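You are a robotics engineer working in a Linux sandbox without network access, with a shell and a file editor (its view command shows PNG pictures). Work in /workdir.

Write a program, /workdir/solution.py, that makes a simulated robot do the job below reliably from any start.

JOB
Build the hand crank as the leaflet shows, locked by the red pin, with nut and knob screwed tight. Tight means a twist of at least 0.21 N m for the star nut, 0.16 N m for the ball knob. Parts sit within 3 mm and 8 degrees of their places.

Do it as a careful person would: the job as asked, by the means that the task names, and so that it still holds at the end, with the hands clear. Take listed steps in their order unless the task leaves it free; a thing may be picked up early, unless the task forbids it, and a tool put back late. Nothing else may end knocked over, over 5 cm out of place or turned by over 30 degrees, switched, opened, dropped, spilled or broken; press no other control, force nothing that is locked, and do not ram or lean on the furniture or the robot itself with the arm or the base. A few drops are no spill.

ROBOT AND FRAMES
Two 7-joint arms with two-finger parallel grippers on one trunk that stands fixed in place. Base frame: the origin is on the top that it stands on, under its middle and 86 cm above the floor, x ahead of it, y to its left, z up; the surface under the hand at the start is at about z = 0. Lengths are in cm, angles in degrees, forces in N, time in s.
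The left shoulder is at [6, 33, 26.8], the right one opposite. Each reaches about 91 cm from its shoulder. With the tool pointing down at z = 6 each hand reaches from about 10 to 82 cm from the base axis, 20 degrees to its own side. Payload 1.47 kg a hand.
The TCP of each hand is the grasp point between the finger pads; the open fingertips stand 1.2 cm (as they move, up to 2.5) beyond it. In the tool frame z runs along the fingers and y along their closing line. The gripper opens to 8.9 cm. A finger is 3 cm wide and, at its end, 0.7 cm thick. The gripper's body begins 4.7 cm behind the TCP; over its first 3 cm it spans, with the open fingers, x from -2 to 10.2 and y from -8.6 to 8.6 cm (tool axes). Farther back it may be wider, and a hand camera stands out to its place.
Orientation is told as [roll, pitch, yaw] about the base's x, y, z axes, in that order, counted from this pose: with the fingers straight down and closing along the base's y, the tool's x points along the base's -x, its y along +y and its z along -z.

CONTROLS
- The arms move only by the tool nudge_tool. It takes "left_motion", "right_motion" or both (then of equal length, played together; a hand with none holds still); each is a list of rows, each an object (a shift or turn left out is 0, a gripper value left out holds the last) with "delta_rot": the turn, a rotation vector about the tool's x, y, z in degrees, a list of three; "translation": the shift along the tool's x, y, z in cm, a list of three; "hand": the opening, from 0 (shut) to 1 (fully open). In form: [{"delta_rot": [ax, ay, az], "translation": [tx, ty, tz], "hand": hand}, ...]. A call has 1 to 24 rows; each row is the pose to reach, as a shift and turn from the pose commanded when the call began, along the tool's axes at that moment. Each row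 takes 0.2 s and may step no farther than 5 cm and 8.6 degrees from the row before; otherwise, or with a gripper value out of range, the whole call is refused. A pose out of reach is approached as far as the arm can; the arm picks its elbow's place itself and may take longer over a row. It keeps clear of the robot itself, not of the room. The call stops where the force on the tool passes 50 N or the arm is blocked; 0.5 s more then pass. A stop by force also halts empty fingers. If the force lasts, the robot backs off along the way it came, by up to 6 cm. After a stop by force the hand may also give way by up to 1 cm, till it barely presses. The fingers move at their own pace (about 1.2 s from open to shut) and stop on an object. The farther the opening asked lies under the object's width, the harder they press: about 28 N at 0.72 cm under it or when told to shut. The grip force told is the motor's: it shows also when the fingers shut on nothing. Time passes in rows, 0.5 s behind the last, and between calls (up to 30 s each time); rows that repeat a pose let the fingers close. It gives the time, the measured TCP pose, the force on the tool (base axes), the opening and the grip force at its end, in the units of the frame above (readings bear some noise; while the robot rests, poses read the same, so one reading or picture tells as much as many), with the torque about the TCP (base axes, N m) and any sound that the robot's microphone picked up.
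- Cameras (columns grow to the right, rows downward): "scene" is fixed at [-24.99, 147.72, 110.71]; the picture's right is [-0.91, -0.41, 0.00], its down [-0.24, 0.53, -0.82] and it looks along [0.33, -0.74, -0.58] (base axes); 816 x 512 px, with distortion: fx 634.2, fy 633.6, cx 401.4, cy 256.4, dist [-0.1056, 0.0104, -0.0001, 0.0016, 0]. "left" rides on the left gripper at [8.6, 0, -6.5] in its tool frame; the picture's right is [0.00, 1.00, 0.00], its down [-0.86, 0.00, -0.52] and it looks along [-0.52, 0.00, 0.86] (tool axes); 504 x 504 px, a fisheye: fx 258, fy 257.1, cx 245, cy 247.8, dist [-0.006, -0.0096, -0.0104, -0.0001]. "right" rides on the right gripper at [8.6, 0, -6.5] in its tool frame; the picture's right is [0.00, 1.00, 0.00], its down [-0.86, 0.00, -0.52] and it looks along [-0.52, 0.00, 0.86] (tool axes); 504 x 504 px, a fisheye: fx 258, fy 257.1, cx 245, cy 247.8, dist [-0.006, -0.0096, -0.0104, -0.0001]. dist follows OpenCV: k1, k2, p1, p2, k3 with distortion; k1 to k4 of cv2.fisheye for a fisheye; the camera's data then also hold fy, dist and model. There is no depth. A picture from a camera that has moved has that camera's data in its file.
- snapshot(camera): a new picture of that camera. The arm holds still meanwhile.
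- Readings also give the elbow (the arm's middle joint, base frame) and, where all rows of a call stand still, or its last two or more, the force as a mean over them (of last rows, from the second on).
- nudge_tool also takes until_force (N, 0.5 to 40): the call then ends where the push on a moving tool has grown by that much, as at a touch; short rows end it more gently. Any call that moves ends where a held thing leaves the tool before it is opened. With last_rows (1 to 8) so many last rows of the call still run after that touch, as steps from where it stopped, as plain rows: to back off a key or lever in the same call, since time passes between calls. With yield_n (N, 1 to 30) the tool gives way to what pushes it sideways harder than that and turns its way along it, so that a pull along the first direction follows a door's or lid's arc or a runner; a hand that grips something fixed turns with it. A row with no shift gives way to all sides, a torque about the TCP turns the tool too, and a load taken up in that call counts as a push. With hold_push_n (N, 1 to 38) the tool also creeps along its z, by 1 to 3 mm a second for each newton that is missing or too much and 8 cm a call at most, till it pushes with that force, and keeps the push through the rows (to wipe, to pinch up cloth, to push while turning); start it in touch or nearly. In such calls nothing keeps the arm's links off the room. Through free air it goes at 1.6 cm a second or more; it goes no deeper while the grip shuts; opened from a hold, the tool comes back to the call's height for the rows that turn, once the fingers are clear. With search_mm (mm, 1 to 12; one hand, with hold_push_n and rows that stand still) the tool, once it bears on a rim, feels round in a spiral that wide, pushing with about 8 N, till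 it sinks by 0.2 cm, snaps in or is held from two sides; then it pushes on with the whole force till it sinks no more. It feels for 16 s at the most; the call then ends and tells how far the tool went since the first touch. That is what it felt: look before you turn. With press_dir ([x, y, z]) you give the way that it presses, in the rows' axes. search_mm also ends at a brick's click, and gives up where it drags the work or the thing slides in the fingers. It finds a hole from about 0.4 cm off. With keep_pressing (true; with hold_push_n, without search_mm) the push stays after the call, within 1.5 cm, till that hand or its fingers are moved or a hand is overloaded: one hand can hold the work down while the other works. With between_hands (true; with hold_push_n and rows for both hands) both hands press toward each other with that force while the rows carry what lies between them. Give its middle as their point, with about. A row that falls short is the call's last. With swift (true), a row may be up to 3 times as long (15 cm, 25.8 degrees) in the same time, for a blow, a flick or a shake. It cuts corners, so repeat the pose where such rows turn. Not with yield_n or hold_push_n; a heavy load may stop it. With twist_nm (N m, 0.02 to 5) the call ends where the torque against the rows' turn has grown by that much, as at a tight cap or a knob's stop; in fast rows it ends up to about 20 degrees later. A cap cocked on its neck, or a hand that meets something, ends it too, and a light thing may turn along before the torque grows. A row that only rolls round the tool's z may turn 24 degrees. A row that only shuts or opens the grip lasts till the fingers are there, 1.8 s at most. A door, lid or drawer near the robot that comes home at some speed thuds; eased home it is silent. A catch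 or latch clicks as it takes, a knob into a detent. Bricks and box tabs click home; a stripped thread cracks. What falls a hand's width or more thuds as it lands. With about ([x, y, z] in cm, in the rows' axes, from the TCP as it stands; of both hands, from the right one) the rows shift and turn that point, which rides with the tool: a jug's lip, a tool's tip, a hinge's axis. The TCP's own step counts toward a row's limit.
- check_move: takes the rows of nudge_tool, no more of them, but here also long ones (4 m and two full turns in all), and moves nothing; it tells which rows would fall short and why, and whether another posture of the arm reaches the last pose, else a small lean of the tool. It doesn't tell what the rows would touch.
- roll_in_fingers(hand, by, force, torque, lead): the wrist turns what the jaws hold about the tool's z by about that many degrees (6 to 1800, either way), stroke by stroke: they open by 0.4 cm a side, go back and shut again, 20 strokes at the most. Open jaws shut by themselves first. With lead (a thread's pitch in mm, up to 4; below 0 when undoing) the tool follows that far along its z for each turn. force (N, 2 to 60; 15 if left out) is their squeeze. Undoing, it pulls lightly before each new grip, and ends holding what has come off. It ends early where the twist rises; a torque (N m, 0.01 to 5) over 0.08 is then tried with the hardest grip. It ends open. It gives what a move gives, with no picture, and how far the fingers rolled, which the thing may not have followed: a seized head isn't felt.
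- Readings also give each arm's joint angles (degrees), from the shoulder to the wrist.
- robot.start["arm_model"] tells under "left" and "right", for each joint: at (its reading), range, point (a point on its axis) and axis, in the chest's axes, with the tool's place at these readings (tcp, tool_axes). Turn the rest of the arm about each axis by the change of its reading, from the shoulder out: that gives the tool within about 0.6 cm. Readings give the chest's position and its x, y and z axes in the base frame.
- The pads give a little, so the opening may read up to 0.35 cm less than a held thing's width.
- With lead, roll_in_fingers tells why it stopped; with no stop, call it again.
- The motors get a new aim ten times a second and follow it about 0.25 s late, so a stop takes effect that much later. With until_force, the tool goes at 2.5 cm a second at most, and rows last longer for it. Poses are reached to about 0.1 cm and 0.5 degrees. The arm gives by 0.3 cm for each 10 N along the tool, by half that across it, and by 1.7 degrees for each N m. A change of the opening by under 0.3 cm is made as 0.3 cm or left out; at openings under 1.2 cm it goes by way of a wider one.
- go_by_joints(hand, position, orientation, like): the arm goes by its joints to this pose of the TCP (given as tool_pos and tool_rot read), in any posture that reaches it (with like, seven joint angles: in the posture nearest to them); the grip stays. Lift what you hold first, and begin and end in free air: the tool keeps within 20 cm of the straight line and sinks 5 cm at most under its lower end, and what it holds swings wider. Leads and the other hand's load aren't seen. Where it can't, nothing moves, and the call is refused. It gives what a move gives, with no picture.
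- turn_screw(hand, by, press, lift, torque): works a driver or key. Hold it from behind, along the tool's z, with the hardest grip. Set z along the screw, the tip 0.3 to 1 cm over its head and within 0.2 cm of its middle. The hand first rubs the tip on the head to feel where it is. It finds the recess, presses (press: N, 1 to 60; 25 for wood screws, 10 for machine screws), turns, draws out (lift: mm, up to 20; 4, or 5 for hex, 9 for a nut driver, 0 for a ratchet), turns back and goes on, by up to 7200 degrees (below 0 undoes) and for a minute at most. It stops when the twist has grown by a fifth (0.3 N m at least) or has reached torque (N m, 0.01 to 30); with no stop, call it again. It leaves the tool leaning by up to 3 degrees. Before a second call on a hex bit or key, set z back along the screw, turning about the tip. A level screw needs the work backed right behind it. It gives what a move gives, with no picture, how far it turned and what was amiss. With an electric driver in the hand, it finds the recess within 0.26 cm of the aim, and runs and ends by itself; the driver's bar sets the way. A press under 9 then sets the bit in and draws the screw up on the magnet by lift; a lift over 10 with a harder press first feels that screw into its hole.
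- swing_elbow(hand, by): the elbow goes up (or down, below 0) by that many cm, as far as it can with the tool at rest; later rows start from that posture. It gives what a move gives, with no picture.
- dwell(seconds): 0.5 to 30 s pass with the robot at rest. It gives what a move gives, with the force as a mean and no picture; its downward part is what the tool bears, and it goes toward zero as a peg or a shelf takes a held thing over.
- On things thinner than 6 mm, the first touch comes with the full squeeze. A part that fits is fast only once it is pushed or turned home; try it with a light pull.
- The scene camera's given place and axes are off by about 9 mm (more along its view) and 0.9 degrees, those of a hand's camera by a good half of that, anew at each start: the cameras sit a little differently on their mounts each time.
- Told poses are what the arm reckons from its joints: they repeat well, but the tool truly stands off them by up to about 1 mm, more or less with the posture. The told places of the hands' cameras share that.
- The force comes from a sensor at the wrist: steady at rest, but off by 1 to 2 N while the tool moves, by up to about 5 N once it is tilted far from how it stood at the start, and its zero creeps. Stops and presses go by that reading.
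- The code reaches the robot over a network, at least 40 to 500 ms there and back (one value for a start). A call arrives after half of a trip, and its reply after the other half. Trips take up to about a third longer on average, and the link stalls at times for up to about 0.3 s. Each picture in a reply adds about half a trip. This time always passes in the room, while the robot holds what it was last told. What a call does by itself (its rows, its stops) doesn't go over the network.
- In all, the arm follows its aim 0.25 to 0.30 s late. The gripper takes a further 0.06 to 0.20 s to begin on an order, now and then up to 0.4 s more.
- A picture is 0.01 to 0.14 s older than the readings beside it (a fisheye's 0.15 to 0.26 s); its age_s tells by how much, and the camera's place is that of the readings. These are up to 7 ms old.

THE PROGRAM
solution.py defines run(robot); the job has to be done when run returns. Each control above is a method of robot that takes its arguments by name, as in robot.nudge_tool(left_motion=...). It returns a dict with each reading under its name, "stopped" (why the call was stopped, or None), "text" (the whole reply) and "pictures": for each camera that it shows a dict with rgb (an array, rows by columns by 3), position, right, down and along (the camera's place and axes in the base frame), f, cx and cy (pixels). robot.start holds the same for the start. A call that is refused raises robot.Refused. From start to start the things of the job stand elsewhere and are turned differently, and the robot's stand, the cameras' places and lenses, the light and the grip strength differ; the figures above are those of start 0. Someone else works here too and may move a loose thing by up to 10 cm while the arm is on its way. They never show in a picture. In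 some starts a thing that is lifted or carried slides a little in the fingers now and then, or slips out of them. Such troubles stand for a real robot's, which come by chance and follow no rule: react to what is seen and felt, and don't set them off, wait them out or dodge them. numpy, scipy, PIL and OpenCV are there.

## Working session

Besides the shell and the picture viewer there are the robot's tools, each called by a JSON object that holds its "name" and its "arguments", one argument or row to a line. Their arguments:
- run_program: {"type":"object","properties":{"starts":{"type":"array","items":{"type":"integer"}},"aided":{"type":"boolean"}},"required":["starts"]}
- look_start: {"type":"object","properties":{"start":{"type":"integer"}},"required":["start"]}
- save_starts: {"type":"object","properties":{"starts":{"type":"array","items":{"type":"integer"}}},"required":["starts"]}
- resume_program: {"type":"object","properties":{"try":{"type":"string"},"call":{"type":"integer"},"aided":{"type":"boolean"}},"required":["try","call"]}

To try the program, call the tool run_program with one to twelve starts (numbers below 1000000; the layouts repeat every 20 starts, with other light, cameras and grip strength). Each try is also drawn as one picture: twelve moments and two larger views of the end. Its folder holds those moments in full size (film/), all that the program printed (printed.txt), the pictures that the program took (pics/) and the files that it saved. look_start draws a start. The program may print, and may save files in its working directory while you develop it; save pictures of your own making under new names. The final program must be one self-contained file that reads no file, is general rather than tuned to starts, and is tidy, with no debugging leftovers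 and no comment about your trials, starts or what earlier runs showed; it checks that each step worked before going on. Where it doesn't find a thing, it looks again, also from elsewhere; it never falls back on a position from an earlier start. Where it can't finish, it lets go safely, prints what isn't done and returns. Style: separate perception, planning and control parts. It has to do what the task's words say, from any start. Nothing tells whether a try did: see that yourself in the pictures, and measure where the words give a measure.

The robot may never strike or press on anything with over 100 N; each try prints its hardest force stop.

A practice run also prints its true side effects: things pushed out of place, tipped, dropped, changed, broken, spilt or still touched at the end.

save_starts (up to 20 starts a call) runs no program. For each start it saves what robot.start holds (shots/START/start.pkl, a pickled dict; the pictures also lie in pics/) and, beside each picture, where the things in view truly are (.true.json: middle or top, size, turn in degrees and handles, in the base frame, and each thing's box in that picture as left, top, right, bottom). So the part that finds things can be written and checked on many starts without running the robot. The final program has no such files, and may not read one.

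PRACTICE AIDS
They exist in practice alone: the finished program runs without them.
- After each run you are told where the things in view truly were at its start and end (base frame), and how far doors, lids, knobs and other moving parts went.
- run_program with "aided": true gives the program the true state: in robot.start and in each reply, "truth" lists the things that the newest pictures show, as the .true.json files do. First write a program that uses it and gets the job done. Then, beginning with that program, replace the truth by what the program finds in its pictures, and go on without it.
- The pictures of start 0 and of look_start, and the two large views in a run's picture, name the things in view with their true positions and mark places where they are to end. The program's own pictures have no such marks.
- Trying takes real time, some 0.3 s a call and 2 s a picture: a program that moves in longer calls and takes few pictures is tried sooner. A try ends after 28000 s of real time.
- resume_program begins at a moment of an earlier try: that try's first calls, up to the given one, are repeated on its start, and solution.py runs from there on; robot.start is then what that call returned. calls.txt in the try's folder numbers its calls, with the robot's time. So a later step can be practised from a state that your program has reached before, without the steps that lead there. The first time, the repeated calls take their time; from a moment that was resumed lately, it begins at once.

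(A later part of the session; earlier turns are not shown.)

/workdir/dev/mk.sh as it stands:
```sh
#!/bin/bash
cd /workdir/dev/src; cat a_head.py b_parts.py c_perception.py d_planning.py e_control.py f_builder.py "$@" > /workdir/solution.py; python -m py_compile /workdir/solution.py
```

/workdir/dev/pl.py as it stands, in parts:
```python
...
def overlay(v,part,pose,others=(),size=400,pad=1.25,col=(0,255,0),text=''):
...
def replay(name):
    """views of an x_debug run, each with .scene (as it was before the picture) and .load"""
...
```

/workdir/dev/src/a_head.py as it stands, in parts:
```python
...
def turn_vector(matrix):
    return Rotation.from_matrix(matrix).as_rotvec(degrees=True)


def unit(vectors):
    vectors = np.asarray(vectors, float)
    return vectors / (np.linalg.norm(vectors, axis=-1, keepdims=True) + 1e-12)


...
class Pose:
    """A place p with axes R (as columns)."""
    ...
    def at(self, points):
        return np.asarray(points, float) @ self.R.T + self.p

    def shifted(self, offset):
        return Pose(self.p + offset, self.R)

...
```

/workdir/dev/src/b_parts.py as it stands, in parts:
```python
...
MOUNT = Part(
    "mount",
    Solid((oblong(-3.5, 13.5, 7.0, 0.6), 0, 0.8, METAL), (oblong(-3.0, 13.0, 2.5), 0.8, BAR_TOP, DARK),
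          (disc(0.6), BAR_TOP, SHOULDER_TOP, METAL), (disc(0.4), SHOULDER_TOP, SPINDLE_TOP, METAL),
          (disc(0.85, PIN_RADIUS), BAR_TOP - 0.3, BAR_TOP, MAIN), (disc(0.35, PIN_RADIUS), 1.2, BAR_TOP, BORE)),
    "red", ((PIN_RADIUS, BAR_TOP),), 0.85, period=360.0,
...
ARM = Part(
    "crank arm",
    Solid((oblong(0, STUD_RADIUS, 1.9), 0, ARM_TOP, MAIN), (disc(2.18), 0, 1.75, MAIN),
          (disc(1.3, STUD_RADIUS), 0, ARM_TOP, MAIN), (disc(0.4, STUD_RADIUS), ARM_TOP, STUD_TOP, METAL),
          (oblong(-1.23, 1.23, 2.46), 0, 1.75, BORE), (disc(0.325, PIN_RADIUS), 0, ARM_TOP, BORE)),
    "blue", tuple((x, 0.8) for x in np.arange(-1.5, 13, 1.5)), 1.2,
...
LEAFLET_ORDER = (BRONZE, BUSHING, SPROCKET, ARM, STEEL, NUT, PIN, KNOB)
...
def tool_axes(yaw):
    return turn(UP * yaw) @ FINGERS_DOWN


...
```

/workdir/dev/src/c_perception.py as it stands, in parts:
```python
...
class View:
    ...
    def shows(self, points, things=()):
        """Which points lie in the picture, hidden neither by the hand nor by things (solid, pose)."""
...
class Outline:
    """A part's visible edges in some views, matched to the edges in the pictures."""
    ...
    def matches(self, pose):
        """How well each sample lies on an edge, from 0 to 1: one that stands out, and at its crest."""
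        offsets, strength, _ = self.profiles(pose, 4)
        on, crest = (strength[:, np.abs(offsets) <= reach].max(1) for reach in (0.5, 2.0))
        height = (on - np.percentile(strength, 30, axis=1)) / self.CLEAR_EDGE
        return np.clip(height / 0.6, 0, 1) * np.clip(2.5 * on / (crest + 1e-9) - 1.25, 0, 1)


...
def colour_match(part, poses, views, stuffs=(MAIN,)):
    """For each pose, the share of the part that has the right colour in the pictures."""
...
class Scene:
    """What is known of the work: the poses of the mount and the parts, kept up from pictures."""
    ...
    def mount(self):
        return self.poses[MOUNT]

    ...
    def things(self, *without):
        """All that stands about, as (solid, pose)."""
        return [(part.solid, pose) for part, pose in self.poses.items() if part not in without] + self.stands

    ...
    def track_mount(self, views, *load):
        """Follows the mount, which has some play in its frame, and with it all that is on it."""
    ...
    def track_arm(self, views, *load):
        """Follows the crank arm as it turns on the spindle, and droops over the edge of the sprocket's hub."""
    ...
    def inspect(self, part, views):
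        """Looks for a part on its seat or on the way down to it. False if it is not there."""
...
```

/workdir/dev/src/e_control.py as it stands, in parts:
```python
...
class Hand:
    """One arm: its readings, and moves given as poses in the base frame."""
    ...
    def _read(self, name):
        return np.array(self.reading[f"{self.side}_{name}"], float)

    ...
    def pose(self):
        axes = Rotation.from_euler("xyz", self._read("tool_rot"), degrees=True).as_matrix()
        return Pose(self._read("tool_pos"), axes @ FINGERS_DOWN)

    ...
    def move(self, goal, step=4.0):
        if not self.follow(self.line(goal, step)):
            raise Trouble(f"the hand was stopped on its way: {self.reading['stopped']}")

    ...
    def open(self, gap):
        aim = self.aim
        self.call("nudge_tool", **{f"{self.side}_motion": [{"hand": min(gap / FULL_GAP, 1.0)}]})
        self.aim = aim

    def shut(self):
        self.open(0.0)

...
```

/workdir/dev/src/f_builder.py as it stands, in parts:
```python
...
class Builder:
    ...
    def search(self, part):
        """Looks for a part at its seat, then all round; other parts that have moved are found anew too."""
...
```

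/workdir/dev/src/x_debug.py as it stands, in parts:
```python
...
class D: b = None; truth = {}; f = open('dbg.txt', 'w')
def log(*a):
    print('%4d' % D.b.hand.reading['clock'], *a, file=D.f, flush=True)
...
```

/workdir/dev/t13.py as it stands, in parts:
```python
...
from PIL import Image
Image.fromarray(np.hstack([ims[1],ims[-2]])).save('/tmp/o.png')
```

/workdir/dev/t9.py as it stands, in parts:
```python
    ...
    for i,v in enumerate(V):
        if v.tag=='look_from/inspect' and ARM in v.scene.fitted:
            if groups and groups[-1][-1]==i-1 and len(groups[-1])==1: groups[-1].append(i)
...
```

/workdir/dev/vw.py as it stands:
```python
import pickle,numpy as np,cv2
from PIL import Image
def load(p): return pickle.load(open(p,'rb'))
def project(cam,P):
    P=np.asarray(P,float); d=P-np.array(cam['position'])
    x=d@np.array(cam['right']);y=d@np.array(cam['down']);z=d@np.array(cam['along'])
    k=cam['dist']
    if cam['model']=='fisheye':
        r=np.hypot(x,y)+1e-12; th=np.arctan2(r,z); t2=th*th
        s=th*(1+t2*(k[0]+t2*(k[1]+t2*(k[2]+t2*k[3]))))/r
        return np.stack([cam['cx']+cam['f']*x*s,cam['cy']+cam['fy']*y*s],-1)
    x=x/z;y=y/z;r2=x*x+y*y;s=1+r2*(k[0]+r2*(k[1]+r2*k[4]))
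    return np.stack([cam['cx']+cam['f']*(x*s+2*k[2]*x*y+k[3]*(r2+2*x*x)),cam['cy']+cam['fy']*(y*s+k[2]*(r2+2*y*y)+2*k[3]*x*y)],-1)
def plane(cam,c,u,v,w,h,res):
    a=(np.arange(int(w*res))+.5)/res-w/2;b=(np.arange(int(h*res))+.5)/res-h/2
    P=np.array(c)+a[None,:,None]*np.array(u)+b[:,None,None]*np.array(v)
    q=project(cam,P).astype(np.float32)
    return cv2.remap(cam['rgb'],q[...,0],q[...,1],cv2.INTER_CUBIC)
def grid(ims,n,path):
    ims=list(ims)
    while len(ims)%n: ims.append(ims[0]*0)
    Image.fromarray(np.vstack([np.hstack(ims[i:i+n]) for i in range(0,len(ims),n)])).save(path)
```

```bash
cd /workdir/runs; awk '$2>495 && $2<520' 042_start6/calls.txt | cut -c1-260 | head; head -3 042_start6/calls.txt | cut -c1-200; for s in 6 8 11 12 13 14 15 16 17 18; do echo "--- $s"; grep -E "confirm|inspect|_find |in_hand" 042_start$s/dbg.txt | python3 -c "
import sys,re
o=[]
for l in sys.stdin:
    m=re.search(r'(confirm|inspect) (\w+ ?\w*) (True|False) ([\d.]+)/([\d.]+)',l)
    if m and (float(m[4])<0.8): o.append('%s %s %s %s/%s'%(m[1][:4],m[2],m[3][0],m[4],m[5]))
    m=re.search(r'_find (\w+ ?[a-z]*) \d ([\d.]+)',l)
    if m and float(m[2])<0.82: o.append('find %s %s'%(m[1],m[2]))
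    m=re.search(r'in_hand ([\d.]+)',l)
    if m and float(m[1])<0.72: o.append('hand %s'%(m[1]))
print('; '.join(o))"; done
```

```text
291 495.7 s nudge_tool
292 496.8 s nudge_tool
293 498.0 s nudge_tool
294 498.3 s snapshot
295 499.7 s nudge_tool
296 500.8 s nudge_tool
297 501.9 s nudge_tool
298 502.9 s nudge_tool
299 505.2 s nudge_tool
300 506.5 s nudge_tool
1 3.4 s nudge_tool
2 6.6 s nudge_tool
3 7.7 s nudge_tool
--- 6
find brass bushing 0.77; conf sprocket T 0.76/0.76; conf sprocket T 0.76/0.76; hand 0.71; insp sprocket T 0.65/0.65; conf red pin T 0.75/0.75
--- 8
find sprocket 0.80; insp brass bushing T 0.73/0.73; conf sprocket T 0.79/0.79; conf sprocket T 0.72/0.72; hand 0.68; insp sprocket T 0.61/0.61; conf red pin T 0.75/0.75
--- 11
find sprocket 0.80; insp brass bushing T 0.70/0.70; conf sprocket T 0.79/0.79; conf sprocket T 0.70/0.70; hand 0.70; insp sprocket T 0.60/0.60; conf red pin T 0.76/0.76
--- 12
conf sprocket T 0.74/0.74; conf sprocket T 0.72/0.72; hand 0.69; insp sprocket T 0.68/0.68; conf steel washer T 0.76/0.76; conf red pin T 0.70/0.70; insp red pin F 0.00/0.53; find red pin 0.31; insp red pin F 0.01/0.53; find red pin 0.28; conf red pin T 0.73/0.73
--- 13
find brass bushing 0.77; find sprocket 0.81; conf sprocket T 0.78/0.78; conf sprocket T 0.75/0.75; insp sprocket T 0.62/0.62; conf red pin T 0.77/0.77
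--- 14
find sprocket 0.81; insp brass bushing T 0.79/0.79; conf sprocket T 0.75/0.75; conf sprocket T 0.72/0.72; hand 0.69; insp sprocket T 0.60/0.60; insp star nut F 0.00/0.45; conf red pin T 0.74/0.74
--- 15
find brass bushing 0.81; conf sprocket T 0.78/0.78; conf sprocket T 0.74/0.74; hand 0.69; insp sprocket T 0.68/0.68; conf steel washer T 0.72/0.72
--- 16
insp brass bushing T 0.79/0.79; conf sprocket T 0.78/0.78; conf sprocket T 0.73/0.73; hand 0.70; hand 0.70; insp sprocket T 0.68/0.68; conf sprocket T 0.71/0.71; insp sprocket T 0.67/0.67; insp crank arm F 0.00/0.39; insp crank arm F 0.00/0.38; conf steel washer T 0.74/0.74; conf ball knob T 0.79/0.79
--- 17
find brass bushing 0.81; conf sprocket T 0.79/0.79; conf sprocket T 0.73/0.73; hand 0.71; insp sprocket T 0.62/0.62; conf steel washer T 0.77/0.77; conf red pin T 0.79/0.79
--- 18
find sprocket 0.79; insp brass bushing T 0.71/0.71; conf sprocket T 0.74/0.74; conf sprocket T 0.71/0.71; hand 0.70; hand 0.64; insp sprocket T 0.53/0.53; hand 0.71; conf star nut F 0.55/0.96; insp star nut F 0.00/0.46; insp star nut F 0.00/0.47; conf star nut F 0.00/0.09; insp star nut F 0.00/0.46
```

```bash
cd /workdir/dev; cat > t14.py <<'EOF'
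from pl import *
from PIL import Image
ims=[]
for name in sys.argv[2:]:
    V=replay(name); part=[p for p in LEAFLET_ORDER if sys.argv[1] in p.name][0]
    vs=[v for v in V if v.part is part and v.tag=='look_from/inspect'][:2]
    s=vs[0].scene; s.track_mount(vs); print(s.inspect(part,vs)); P=s.poses[part]
    print(P.p, P.yaw, s.mount.p)
    for v in vs: ims+= [overlay(v,part,P,s.things(part),size=420), overlay(v,part,P.shifted([0,0,0]),[(part.solid,P.shifted(unit(v.camera.p-P.p)*3))],size=420)]
Image.fromarray(np.vstack([np.hstack(ims[i:i+4]) for i in range(0,len(ims),4)])).save('/tmp/o.png')
EOF
python t14.py sprocket 042_start18 042_start12
```

```text
True
[31.23 26.02  7.14] -90.2004228785912 [31.26 26.04  3.36]
True
[36.29 26.04  7.15] -89.23993893450219 [36.31 25.99  3.37]
```

View /tmp/o.png

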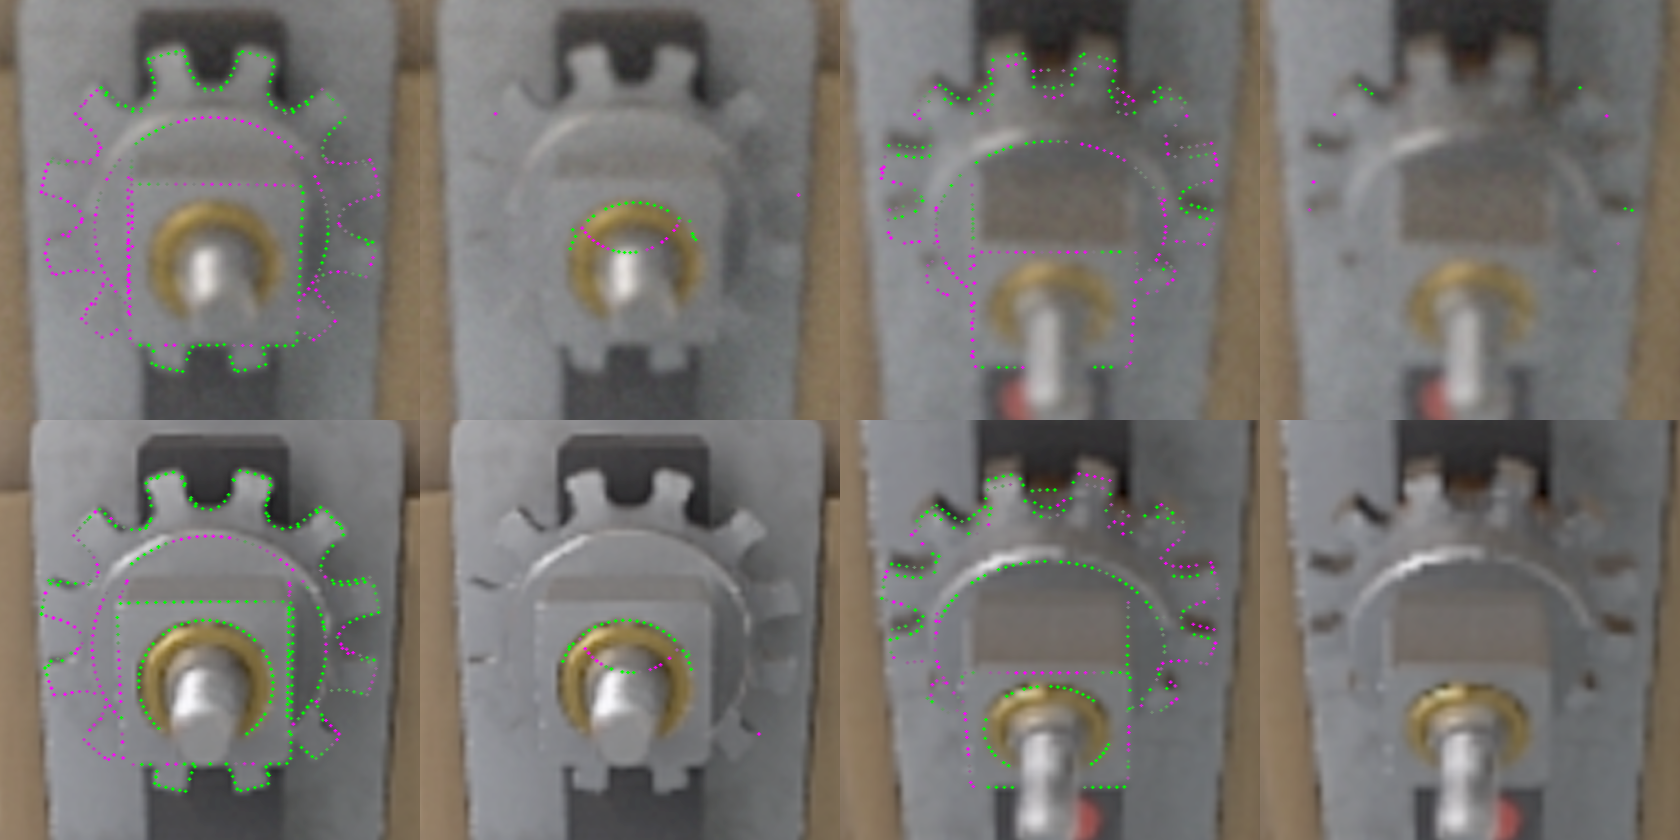

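```bash
cd /workdir/dev; cat > t15.py <<'EOF'
from pl import *
import copy
_j=Scene._judge
def j(self,part,pose,edges,views):
    j.last=(_j(self,part,pose,edges,views),edges,colour_match(part,[pose],views)[0],pose); return j.last[0]
Scene._judge=j
def hidden(s,part,pose,views):
    # match of the edges of other things that the part would hide
    tot=[]
    for q,P in s.poses.items():
        if q is part or not(q in s.fitted or q is MOUNT): continue
        O=Outline(q,P,views,s.things(q,part)); keep=[]
        for v,pts,tg in O.samples:
            h=~v.shows(P.at(pts),[(part.solid,pose)])
            if h.sum()>2: keep.append((v,pts[h],tg[h]))
        O.samples=keep
        if keep: tot+=list(O.matches(P))
    return np.mean(tot) if tot else -1,len(tot)
out={}
for name in sys.argv[1:]:
    V=replay(name); I=[i for i,v in enumerate(V) if v.tag=='look_from/inspect'][::2]
    for k,part in enumerate(LEAFLET_ORDER[:6]):
        own=[i for i in I if V[i].part is part and part in V[i].scene.poses]
        if not own: continue
        s=V[own[-1]].scene
        prev=[i for i in I if k and V[i].part is LEAFLET_ORDER[k-1]]
        for tag,i in [('on',own[-1])]+[('off',p) for p in prev[-1:]]:
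            c=copy.copy(s); c.poses=dict(s.poses); vs=V[i:i+2]; c.track_mount(vs)
            if ARM in c.fitted: c.track_arm(vs)
            c.inspect(part,vs); h=hidden(c,part,j.last[3],vs)
            out.setdefault((part.name,tag),[]).append('%.2f/%.2f/%.2f/%.2f'%(*j.last[:3],h[0]))
for k,v in out.items(): print(k,*v)
EOF
(python t15.py 042_start{6,8,11,12,13} > /tmp/a.txt &  python t15.py 042_start{14,15,16,17,18} > /tmp/b.txt; wait); cat /tmp/a.txt /tmp/b.txt | sort
```

```text
('brass bushing', 'off') 0.00/0.50/0.00/0.82 0.00/0.56/0.00/0.87 0.00/0.56/0.00/0.99 0.00/0.52/0.00/0.84 0.00/0.53/0.00/0.80
('brass bushing', 'off') 0.00/0.50/0.00/0.88 0.00/0.52/0.00/0.98 0.00/0.56/0.00/0.99 0.00/0.51/0.00/0.89 0.00/0.53/0.00/0.87
('brass bushing', 'on') 0.79/0.79/0.44/0.38 0.81/0.81/0.47/0.42 0.79/0.79/0.43/0.30 0.80/0.80/0.49/0.45 0.71/0.71/0.40/0.39
('brass bushing', 'on') 0.83/0.83/0.48/0.35 0.73/0.73/0.38/0.35 0.70/0.70/0.49/0.44 0.83/0.83/0.50/0.41 0.86/0.86/0.49/0.44
('bronze washer', 'on') 0.97/0.97/0.58/0.25 1.00/1.00/0.54/0.38 0.98/0.98/0.57/0.32 0.95/0.95/0.59/0.34 0.96/0.96/0.64/0.36
('bronze washer', 'on') 0.97/0.97/0.60/0.34 0.94/0.94/0.63/0.28 0.96/0.96/0.59/0.44 0.96/0.96/0.61/0.28 0.98/0.98/0.56/0.34
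('crank arm', 'off') 0.00/0.38/0.00/0.74 0.00/0.36/0.00/0.70 0.00/0.39/0.00/0.69 0.00/0.39/0.00/0.74 0.00/0.39/0.00/0.72
('crank arm', 'off') 0.00/0.39/0.00/0.75 0.00/0.45/0.00/0.74 0.00/0.41/0.00/0.74 0.00/0.40/0.00/0.67 0.00/0.37/0.00/0.60
('crank arm', 'on') 0.92/0.92/0.84/0.34 0.89/0.89/0.86/0.32 0.91/0.91/0.86/0.22 0.89/0.89/0.86/0.34 0.90/0.90/0.86/0.24
('crank arm', 'on') 0.92/0.92/0.85/0.31 0.92/0.92/0.84/0.31 0.91/0.91/0.86/0.31 0.89/0.89/0.84/0.24 0.89/0.89/0.86/0.19
('sprocket', 'off') 0.27/0.27/0.38/0.89 0.30/0.30/0.37/0.83 0.27/0.31/0.31/0.87 0.27/0.28/0.34/0.89 0.30/0.30/0.40/0.92
('sprocket', 'off') 0.29/0.29/0.39/0.88 0.32/0.32/0.69/0.90 0.26/0.32/0.29/0.88 0.33/0.33/0.68/0.89 0.31/0.31/0.39/0.87
('sprocket', 'on') 0.60/0.60/0.83/0.26 0.68/0.68/0.80/0.42 0.67/0.67/0.84/0.32 0.62/0.62/0.82/0.37 0.53/0.53/0.82/0.29
('sprocket', 'on') 0.65/0.65/0.84/0.40 0.61/0.61/0.83/0.36 0.60/0.60/0.85/0.30 0.68/0.68/0.83/0.40 0.62/0.62/0.83/0.35
('star nut', 'off') 0.00/0.41/0.00/0.83 0.00/0.46/0.00/0.86 0.00/0.50/0.00/0.88 0.00/0.47/0.00/0.85 0.00/0.42/0.00/0.84
('star nut', 'off') 0.00/0.47/0.00/0.89 0.00/0.44/0.00/0.90 0.00/0.43/0.00/0.88 0.00/0.42/0.00/0.85 0.00/0.46/0.00/0.84
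('star nut', 'on') 0.94/0.94/0.85/0.29 0.95/0.95/0.87/0.32 0.93/0.93/0.86/0.28 0.89/0.89/0.84/0.24 0.91/0.91/0.83/0.24
('star nut', 'on') 0.95/0.95/0.82/0.24 0.92/0.92/0.86/0.27 0.93/0.93/0.87/0.28 0.93/0.93/0.84/0.25 0.93/0.93/0.84/0.27
('steel washer', 'off') 0.00/0.47/0.45/0.99 0.47/0.47/0.36/0.89 0.48/0.48/0.39/0.92 0.52/0.52/0.45/0.91 0.52/0.52/0.44/0.85
('steel washer', 'off') 0.00/0.55/0.36/0.98 0.54/0.54/0.47/0.89 0.51/0.51/0.44/0.93 0.00/0.45/0.35/0.93 0.51/0.51/0.44/0.93
('steel washer', 'on') 0.88/0.88/0.86/0.26 0.90/0.90/0.88/0.25 0.91/0.91/0.85/0.30 0.85/0.85/0.86/0.25 0.93/0.93/0.87/0.27
('steel washer', 'on') 0.91/0.91/0.86/0.27 0.88/0.88/0.86/0.27 0.88/0.88/0.88/0.24 0.85/0.85/0.87/0.26 0.91/0.91/0.85/0.31
```

```bash
cd /workdir/dev; cat > t16.py <<'EOF'
from pl import *
from PIL import Image
for name in sys.argv[1:]:
    V=replay(name); R=[]
    for v in V:
        logs=np.log(cv2.GaussianBlur(v.rgb.astype(np.float32),(0,0),1.0)+4); m=np.median(logs[60:280,130:370].reshape(-1,3),0)
        R.append([m[0]-m[1],m[2]-m[1],m.mean()])
    R=np.array(R); ref=np.median(R[:8],0); D=R-ref
    print(name,ref,'survey spread',np.abs(D[:8]).max(0),'all',np.abs(D).max(0),[(i,V[i].tag.split('/')[0][:4],V[i].part.name[:5],*np.round(D[i],2).tolist()) for i in np.argsort(-np.abs(D[:,:2]).max(1))[:3].tolist() if V[i].part])
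    if name.endswith('18'): Image.fromarray(np.hstack([V[33].rgb,V[42].rgb,V[2].rgb])).save('/tmp/o.png'); print(D[33])
EOF
python t16.py 042_start{6,8,11,12,13,14,15,16,17,18}
```

```text
042_start6 [ 0.16 -0.22  4.53] survey spread [0.03 0.02 0.12] all [0.03 0.05 0.2 ] [(36, 'look', 'steel', -0.009999999776482582, 0.05000000074505806, -0.029999999329447746), (19, 'pick', 'sproc', 0.019999999552965164, -0.03999999910593033, -0.07999999821186066), (54, 'aim', 'ball ', 0.019999999552965164, 0.03999999910593033, -0.05000000074505806)]
042_start8 [ 0.16 -0.15  4.62] survey spread [0.02 0.02 0.09] all [0.03 0.06 0.18] [(52, 'aim', 'ball ', 0.019999999552965164, 0.05999999865889549, 0.03999999910593033), (55, 'look', 'ball ', 0.029999999329447746, 0.03999999910593033, 0.07999999821186066), (24, 'pick', 'crank', 0.009999999776482582, -0.029999999329447746, -0.009999999776482582)]
042_start11 [ 0.17 -0.23  4.53] survey spread [0.01 0.03 0.12] all [0.03 0.04 0.24] [(45, 'aim', 'ball ', 0.019999999552965164, 0.03999999910593033, -0.05999999865889549), (9, 'pick', 'bronz', 0.009999999776482582, -0.03999999910593033, -0.2199999988079071), (8, 'pick', 'bronz', 0.019999999552965164, -0.03999999910593033, -0.23999999463558197)]
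042_start12 [ 0.17 -0.2   4.55] survey spread [0.02 0.02 0.08] all [0.05 0.62 0.2 ] [(66, 'aim', 'red p', -0.019999999552965164, 0.6200000047683716, -0.05000000074505806), (52, 'pick', 'red p', -0.019999999552965164, 0.07999999821186066, -0.029999999329447746), (71, 'aim', 'ball ', 0.019999999552965164, 0.07999999821186066, -0.07999999821186066)]
042_start13 [ 0.21 -0.25  4.48] survey spread [0.02 0.02 0.19] all [0.03 0.13 0.19] [(45, 'aim', 'ball ', 0.009999999776482582, 0.12999999523162842, -0.029999999329447746), (46, 'look', 'ball ', 0.009999999776482582, 0.05999999865889549, -0.009999999776482582), (41, 'look', 'red p', 0.019999999552965164, 0.05999999865889549, -0.07000000029802322)]
042_start14 [ 0.23 -0.3   4.38] survey spread [0.02 0.03 0.11] all [0.04 0.08 0.23] [(64, 'aim', 'ball ', 0.029999999329447746, 0.07999999821186066, -0.05999999865889549), (19, 'pick', 'sproc', 0.019999999552965164, -0.05000000074505806, -0.11999999731779099), (24, 'pick', 'crank', 0.019999999552965164, -0.03999999910593033, -0.10000000149011612)]
042_start15 [ 0.15 -0.23  4.41] survey spread [0.02 0.03 0.12] all [0.03 0.07 0.21] [(50, 'aim', 'ball ', 0.019999999552965164, 0.07000000029802322, 0.07999999821186066), (53, 'look', 'ball ', 0.029999999329447746, 0.03999999910593033, -0.05999999865889549), (14, 'pick', 'brass', 0.019999999552965164, -0.03999999910593033, -0.14000000059604645)]
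042_start16 [ 0.11 -0.19  4.57] survey spread [0.02 0.02 0.11] all [0.02 0.06 0.28] [(74, 'aim', 'ball ', 0.009999999776482582, 0.05999999865889549, -0.05999999865889549), (51, 'pick', 'crank', 0.009999999776482582, -0.03999999910593033, -0.1599999964237213), (39, 'pick', 'crank', 0.009999999776482582, -0.03999999910593033, -0.05999999865889549)]
042_start17 [ 0.11 -0.16  4.45] survey spread [0.02 0.03 0.11] all [0.04 0.05 0.21] [(47, 'aim', 'ball ', 0.019999999552965164, 0.05000000074505806, 0.0), (50, 'look', 'ball ', 0.03999999910593033, 0.03999999910593033, -0.05999999865889549), (14, 'pick', 'brass', 0.029999999329447746, -0.029999999329447746, -0.20999999344348907)]
042_start18 [ 0.17 -0.22  4.54] survey spread [0.02 0.03 0.05] all [0.02 0.06 0.25] [(94, 'aim', 'ball ', 0.019999999552965164, 0.05999999865889549, 0.05000000074505806), (39, 'look', 'star ', -0.009999999776482582, 0.03999999910593033, -0.11999999731779099), (8, 'pick', 'bronz', 0.009999999776482582, -0.029999999329447746, -0.23000000417232513)]
[-0.02  0.02 -0.21]
```

View /tmp/o.png

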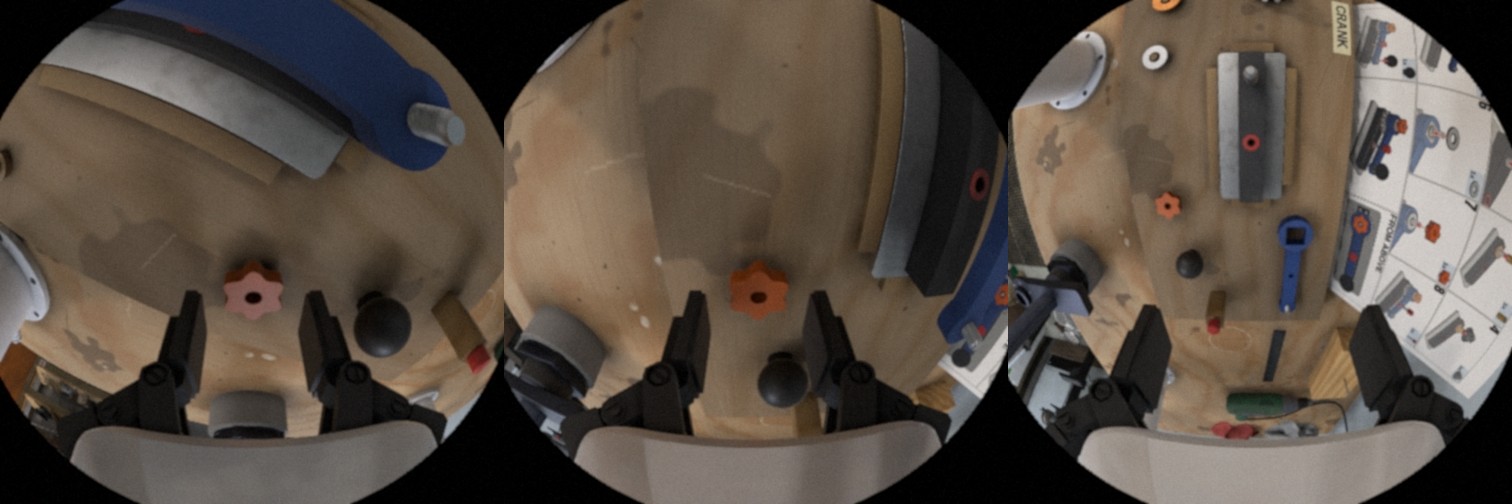

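```bash
cd /workdir/runs; sed -n 294,312p 042_start6/calls.txt | tr '\n' ';'; cat ../dev/src/x_probe.py; ls 042_start6
```

```text
294 498.3 s snapshot;295 499.7 s nudge_tool;296 500.8 s nudge_tool;297 501.9 s nudge_tool;298 502.9 s nudge_tool;299 505.2 s nudge_tool;300 506.5 s nudge_tool;301 507.7 s nudge_tool;302 508.7 s nudge_tool;303 509.8 s nudge_tool;304 511.8 s nudge_tool;305 514.1 s nudge_tool;306 516.6 s nudge_tool;307 517.8 s nudge_tool;308 518.9 s nudge_tool;309 520.1 s nudge_tool;310 522.0 s nudge_tool;311 523.6 s nudge_tool;312 524.9 s nudge_tool;
def run(robot):
    h = Hand(robot, 'left'); r = Hand(robot, 'right'); r.move(Pose([34, -27, 31], tool_axes(60)))
    h.move(Pose([32, 26, 22], tool_axes(-90)))
    def ok(goal, show=False):
        rows = h.line(goal.at_height(19), 12, 30) + [goal]
        rep = robot.check_move(left_motion=h._rows(rows))
        if show: print({k: v for k, v in rep.items() if k != 'pictures'})
        return rep['text']
    def T(p, yaw, lean): return Pose(p, tool_axes(yaw) @ turn(EY * -lean))
    ok(T([30, 30, 6], -90, 0), True); ok(T([20.8, 30, 6.5], -90, 0), True)
    good = ok(T([30, 30, 6], -90, 0))[:25]
    short = lambda t: '.' if 'short' not in t else 'x'
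    for d in (11, 13, 15, 16, 17, 18, 19):
        print(d, [''.join(short(ok(T([6 + d, 33, 6], yaw, lean))) for lean in (0, 6, 12, 20)) for yaw in (-180, -130, -90)], [''.join(short(ok(T([6 + d, 33, 6], yaw, -lean))) for lean in (6, 12, 20)) for yaw in (-45,)])
    for p in ([30, 42, 5], [30, 8, 5]):
        print(p, [(yaw, ''.join(short(ok(T(p, yaw, lean))) for lean in (-65, -45, 30))) for yaw in range(-315, 1, 45)])
    print(ok(T([30, 42, 5], -180, -65)))
calls.txt
dbg.txt
film
film.png
log.pkl
pics
printed.txt
solution.py
```

```bash
cd /workdir/dev; cat > src/x_p2.py <<'EOF'
def run(robot):
    np.set_printoptions(precision=2, suppress=True, linewidth=170)
    h = Hand.__new__(Hand); h.robot, h.side, h.reading = robot, 'left', robot.start; h.shoulder = np.array([6, 33, 26.8]); h.aim = h.pose
    print(robot.start['text'][:200], robot.start['stopped'])
    def show(t): print(t, h.pose.p, turn_vector(h.pose.R @ tool_axes(-90).T), h.force, h.gap, h._read('joint angles'), h.reading['stopped'])
    show('at'); robot.snapshot(camera='left')
    goal = Pose([25.79, 39.88, 6.56], tool_axes(-90))
    for i in range(4):
        h.aim = h.pose; h.move(goal); show(i)
    robot.snapshot(camera='left'); h.shut(); show('shut'); robot.snapshot(camera='left')
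EOF
./mk.sh x_p2.py
```

```text
(no output)
```

{"name": "resume_program", "arguments": {
  "try": "042_start6",
  "call": 299
}}

```text
start 6: the program ran to its end; ended at 513 s after 8 calls; force stops 0; side effects: crank washer is still touched; picture: runs/043_start6/film.png
truly, at the start (base frame, cm): bronze thrust washer middle [26.8, 48.0, 4.3], turned -90.0 degrees; brass bushing middle [30.3, 55.5, 5.2], turned -90.0 degrees; chain sprocket middle [38.3, 49.0, 5.1], turned -90.0 degrees; crank arm middle [41.8, 12.2, 4.5], turned -90.0 degrees; steel top washer middle [25.8, 40.0, 4.2], turned -90.0 degrees; lock pin middle [31.3, 6.5, 6.9], turned -90.0 degrees; star nut middle [26.3, 22.0, 4.1], turned -90.0 degrees; ball knob middle [28.3, 14.0, 5.3], turned -90.0 degrees; nail middle [56.0, -15.0, 8.1], slid to 0.0 (shut 0.0, open 3.6); block with a started nail middle [56.0, -15.0, 3.2], turned 83.0 degrees; burred steel strip middle [41.0, -15.0, 0.3], turned 86.0 degrees; crank leaflet middle [58.0, 28.0, 13.0], turned -90.0 degrees; crank mount middle [36.3, 31.0, 8.1], turned -90.0 degrees; crank parts board middle [34.3, 31.0, 4.3], turned -90.0 degrees; plywood sample middle [30.0, 71.0, 0.6], turned 90.0 degrees; bottom right sixteen-drawer parts cabinet drawer middle [61.3, 40.5, 38.9], slid to 0.0 (shut 0.0, open 12.5)
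truly, at the end (base frame, cm): bronze thrust washer middle [36.2, 35.9, 6.8], turned -90.0 degrees; brass bushing middle [36.2, 36.0, 8.9], turned -106.0 degrees; chain sprocket middle [36.2, 36.0, 8.9], turned -90.0 degrees; crank arm middle [36.2, 30.1, 10.0], turned -90.0 degrees; steel top washer middle [25.8, 40.0, 4.2], turned -90.0 degrees; lock pin middle [31.3, 6.5, 6.9], turned -90.0 degrees; star nut middle [26.3, 22.0, 4.1], turned -90.0 degrees; ball knob middle [28.3, 14.0, 5.3], turned -90.0 degrees; crank parts board middle [34.3, 31.0, 4.3], turned -90.0 degrees; crank mount middle [36.2, 31.0, 8.1], turned -90.0 degrees; corded drill middle [39.1, -40.1, 3.1], turned 180.0 degrees; drill trigger middle [37.0, -38.4, 2.3], slid to -0.0 (shut 0.0, open 0.8); plywood sample middle [30.0, 71.0, 0.6], turned 90.0 degrees; drill chuck middle [50.6, -33.5, 3.1], turned to 0.0 degrees (shut 0.0, open 360.0); crank leaflet middle [58.0, 28.0, 13.0], turned -90.0 degrees; burred steel strip middle [41.0, -15.0, 0.3], turned 86.0 degrees
truly, parts that move: nail slides from 0 (shut) to 36 (open) mm: 0 at the start, 0 to 0 on the way, 0 at the end; bottom right sixteen-drawer parts cabinet drawer slides from 0 (shut) to 125 (open) mm: 0 at the start, 0 to 0 on the way, 0 at the end; drill trigger slides from 0 (shut) to 8 (open) mm: -0 at the start, -0 to -0 on the way, -0 at the end; drill chuck turns from 0 (shut) to 360 (open) degrees: 0 at the start, 0 to 0 on the way, 0 at the end; bottom third sixteen-drawer parts cabinet drawer slides from 0 (shut) to 125 (open) mm: 0 at the start, 0 to 0 on the way, 0 at the end
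clock: 505.2
left_tool_pos: [25.81, 39.92, 6.53]
left_tool_rot: [-0.1, 0.0, -89.9]
left_contact_force: [-0.6, 0.1, -0.4]
left_mean force: [-0.5, 0.12, -0.35]
left_wrist_torque: [0.0, -0.1, -0.02]
left None
at [25.81 39.92  6.53] [-0.   0.1  0.1] [-0.5   0.12 -0.35] 4.55 [-39.5 -41.5  30.7 178.4  29.7  43.   51.8] None
0 [25.76 39.84  6.51] [-0.   0.1  0.1] [-0.3  0.3 -0.3] 4.55 [-39.3 -41.8  30.8 178.5  29.8  43.1  51.9] None
1 [25.81 39.94  6.62] [ 0.   0.1 -0.4] [-0.6  0.3  0.2] 4.55 [-39.5 -41.8  30.5 178.3  29.5  43.3  51.4] None
2 [25.77 39.85  6.53] [-0.   0.1  0.1] [-0.4  0.1 -0.2] 4.55 [-38.3 -41.4  29.2 178.6  28.4  42.8  52.9] None
3 [25.77 39.85  6.53] [-0.   0.1  0.1] [-0.2 -0.1 -0.2] 4.55 [-38.3 -41.5  29.3 178.6  28.4  42.7  52.8] None
shut [25.79 39.85  6.54] [-0.1 -0.1  0.1] [-0.38 -0.24  0.12] 3.0 [-38.2 -41.5  29.  178.7  28.6  42.7  52.6] None
```

```bash
cd /workdir; ls shots | head -3; python - <<'EOF'
import pickle,glob
s=pickle.load(open(sorted(glob.glob('shots/*/start.pkl'))[0],'rb'))
m=s['arm_model']['left']
for k in m: print(k,m[k])
EOF
cd dev; git -C /workdir status 2>/dev/null | head -1; cat ed.py; ls -la src
```

```text
0
1
10
at [-58.88, -33.2, 28.05, 117.57, 14.91, 92.32, 145.82]
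range [[-175.0, 175.0], [-116.0, 118.0], [-175.0, 175.0], [-3.0, 181.0], [-175.0, 175.0], [-95.0, 178.0], [-175.0, 175.0]]
point [[6.0, 33.0, 0.0], [6.0, 33.0, 0.0], [-2.29, 19.27, 24.52], [1.83, 21.31, 27.06], [30.99, 38.73, 35.95], [30.99, 38.73, 35.95], [37.28, 43.01, 26.25]]
axis [[0.0, 0.0, -1.0], [-0.8561, 0.5168, 0.0], [0.283, 0.4687, -0.8368], [-0.5521, 0.793, 0.2575], [-0.8262, -0.5619, -0.041], [-0.5624, 0.8269, 0.0004], [-0.0003, -0.0007, 1.0]]
slides [False, False, False, False, False, False, False]
tcp [37.28, 43.02, 11.27]
tool_axes [[-1.0, -0.0007, -0.0003], [-0.0007, 1.0, 0.0006], [0.0003, 0.0007, -1.0]]
import os
os.chdir('/workdir/dev/src')
def sub(f, a, b):
    s = open(f).read(); assert s.count(a) == 1, (f, a, s.count(a)); open(f, 'w').write(s.replace(a, b))
def between(f, a, b, new):
    """replace from the start of a up to (not including) b; b None = end of file"""
    s = open(f).read(); assert s.count(a) == 1, (f, a, s.count(a)); i = s.index(a); j = len(s) if b is None else s.index(b, i + 1)
    open(f, 'w').write(s[:i] + new + s[j:])
total 128
drwxr-xr-x 2 agent agent  4096 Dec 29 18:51 .
drwxr-xr-x 3 agent agent  4096 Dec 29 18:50 ..
-rw-r--r-- 1 agent agent  2635 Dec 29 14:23 a_head.py
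-rw-r--r-- 1 agent agent 15324 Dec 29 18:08 b_parts.py
-rw-r--r-- 1 agent agent 27408 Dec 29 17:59 c_perception.py
-rw-r--r-- 1 agent agent 11119 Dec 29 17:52 d_planning.py
-rw-r--r-- 1 agent agent  9149 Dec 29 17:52 e_control.py
-rw-r--r-- 1 agent agent 14285 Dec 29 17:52 f_builder.py
-rw-r--r-- 1 agent agent  7433 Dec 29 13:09 x_aided.py
-rw-r--r-- 1 agent agent  4973 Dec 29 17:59 x_debug.py
-rw-r--r-- 1 agent agent  1273 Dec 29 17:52 x_drop.py
-rw-r--r-- 1 agent agent   909 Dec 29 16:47 x_exp.py
-rw-r--r-- 1 agent agent   681 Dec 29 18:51 x_p2.py
-rw-r--r-- 1 agent agent  1122 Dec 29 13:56 x_probe.py
```

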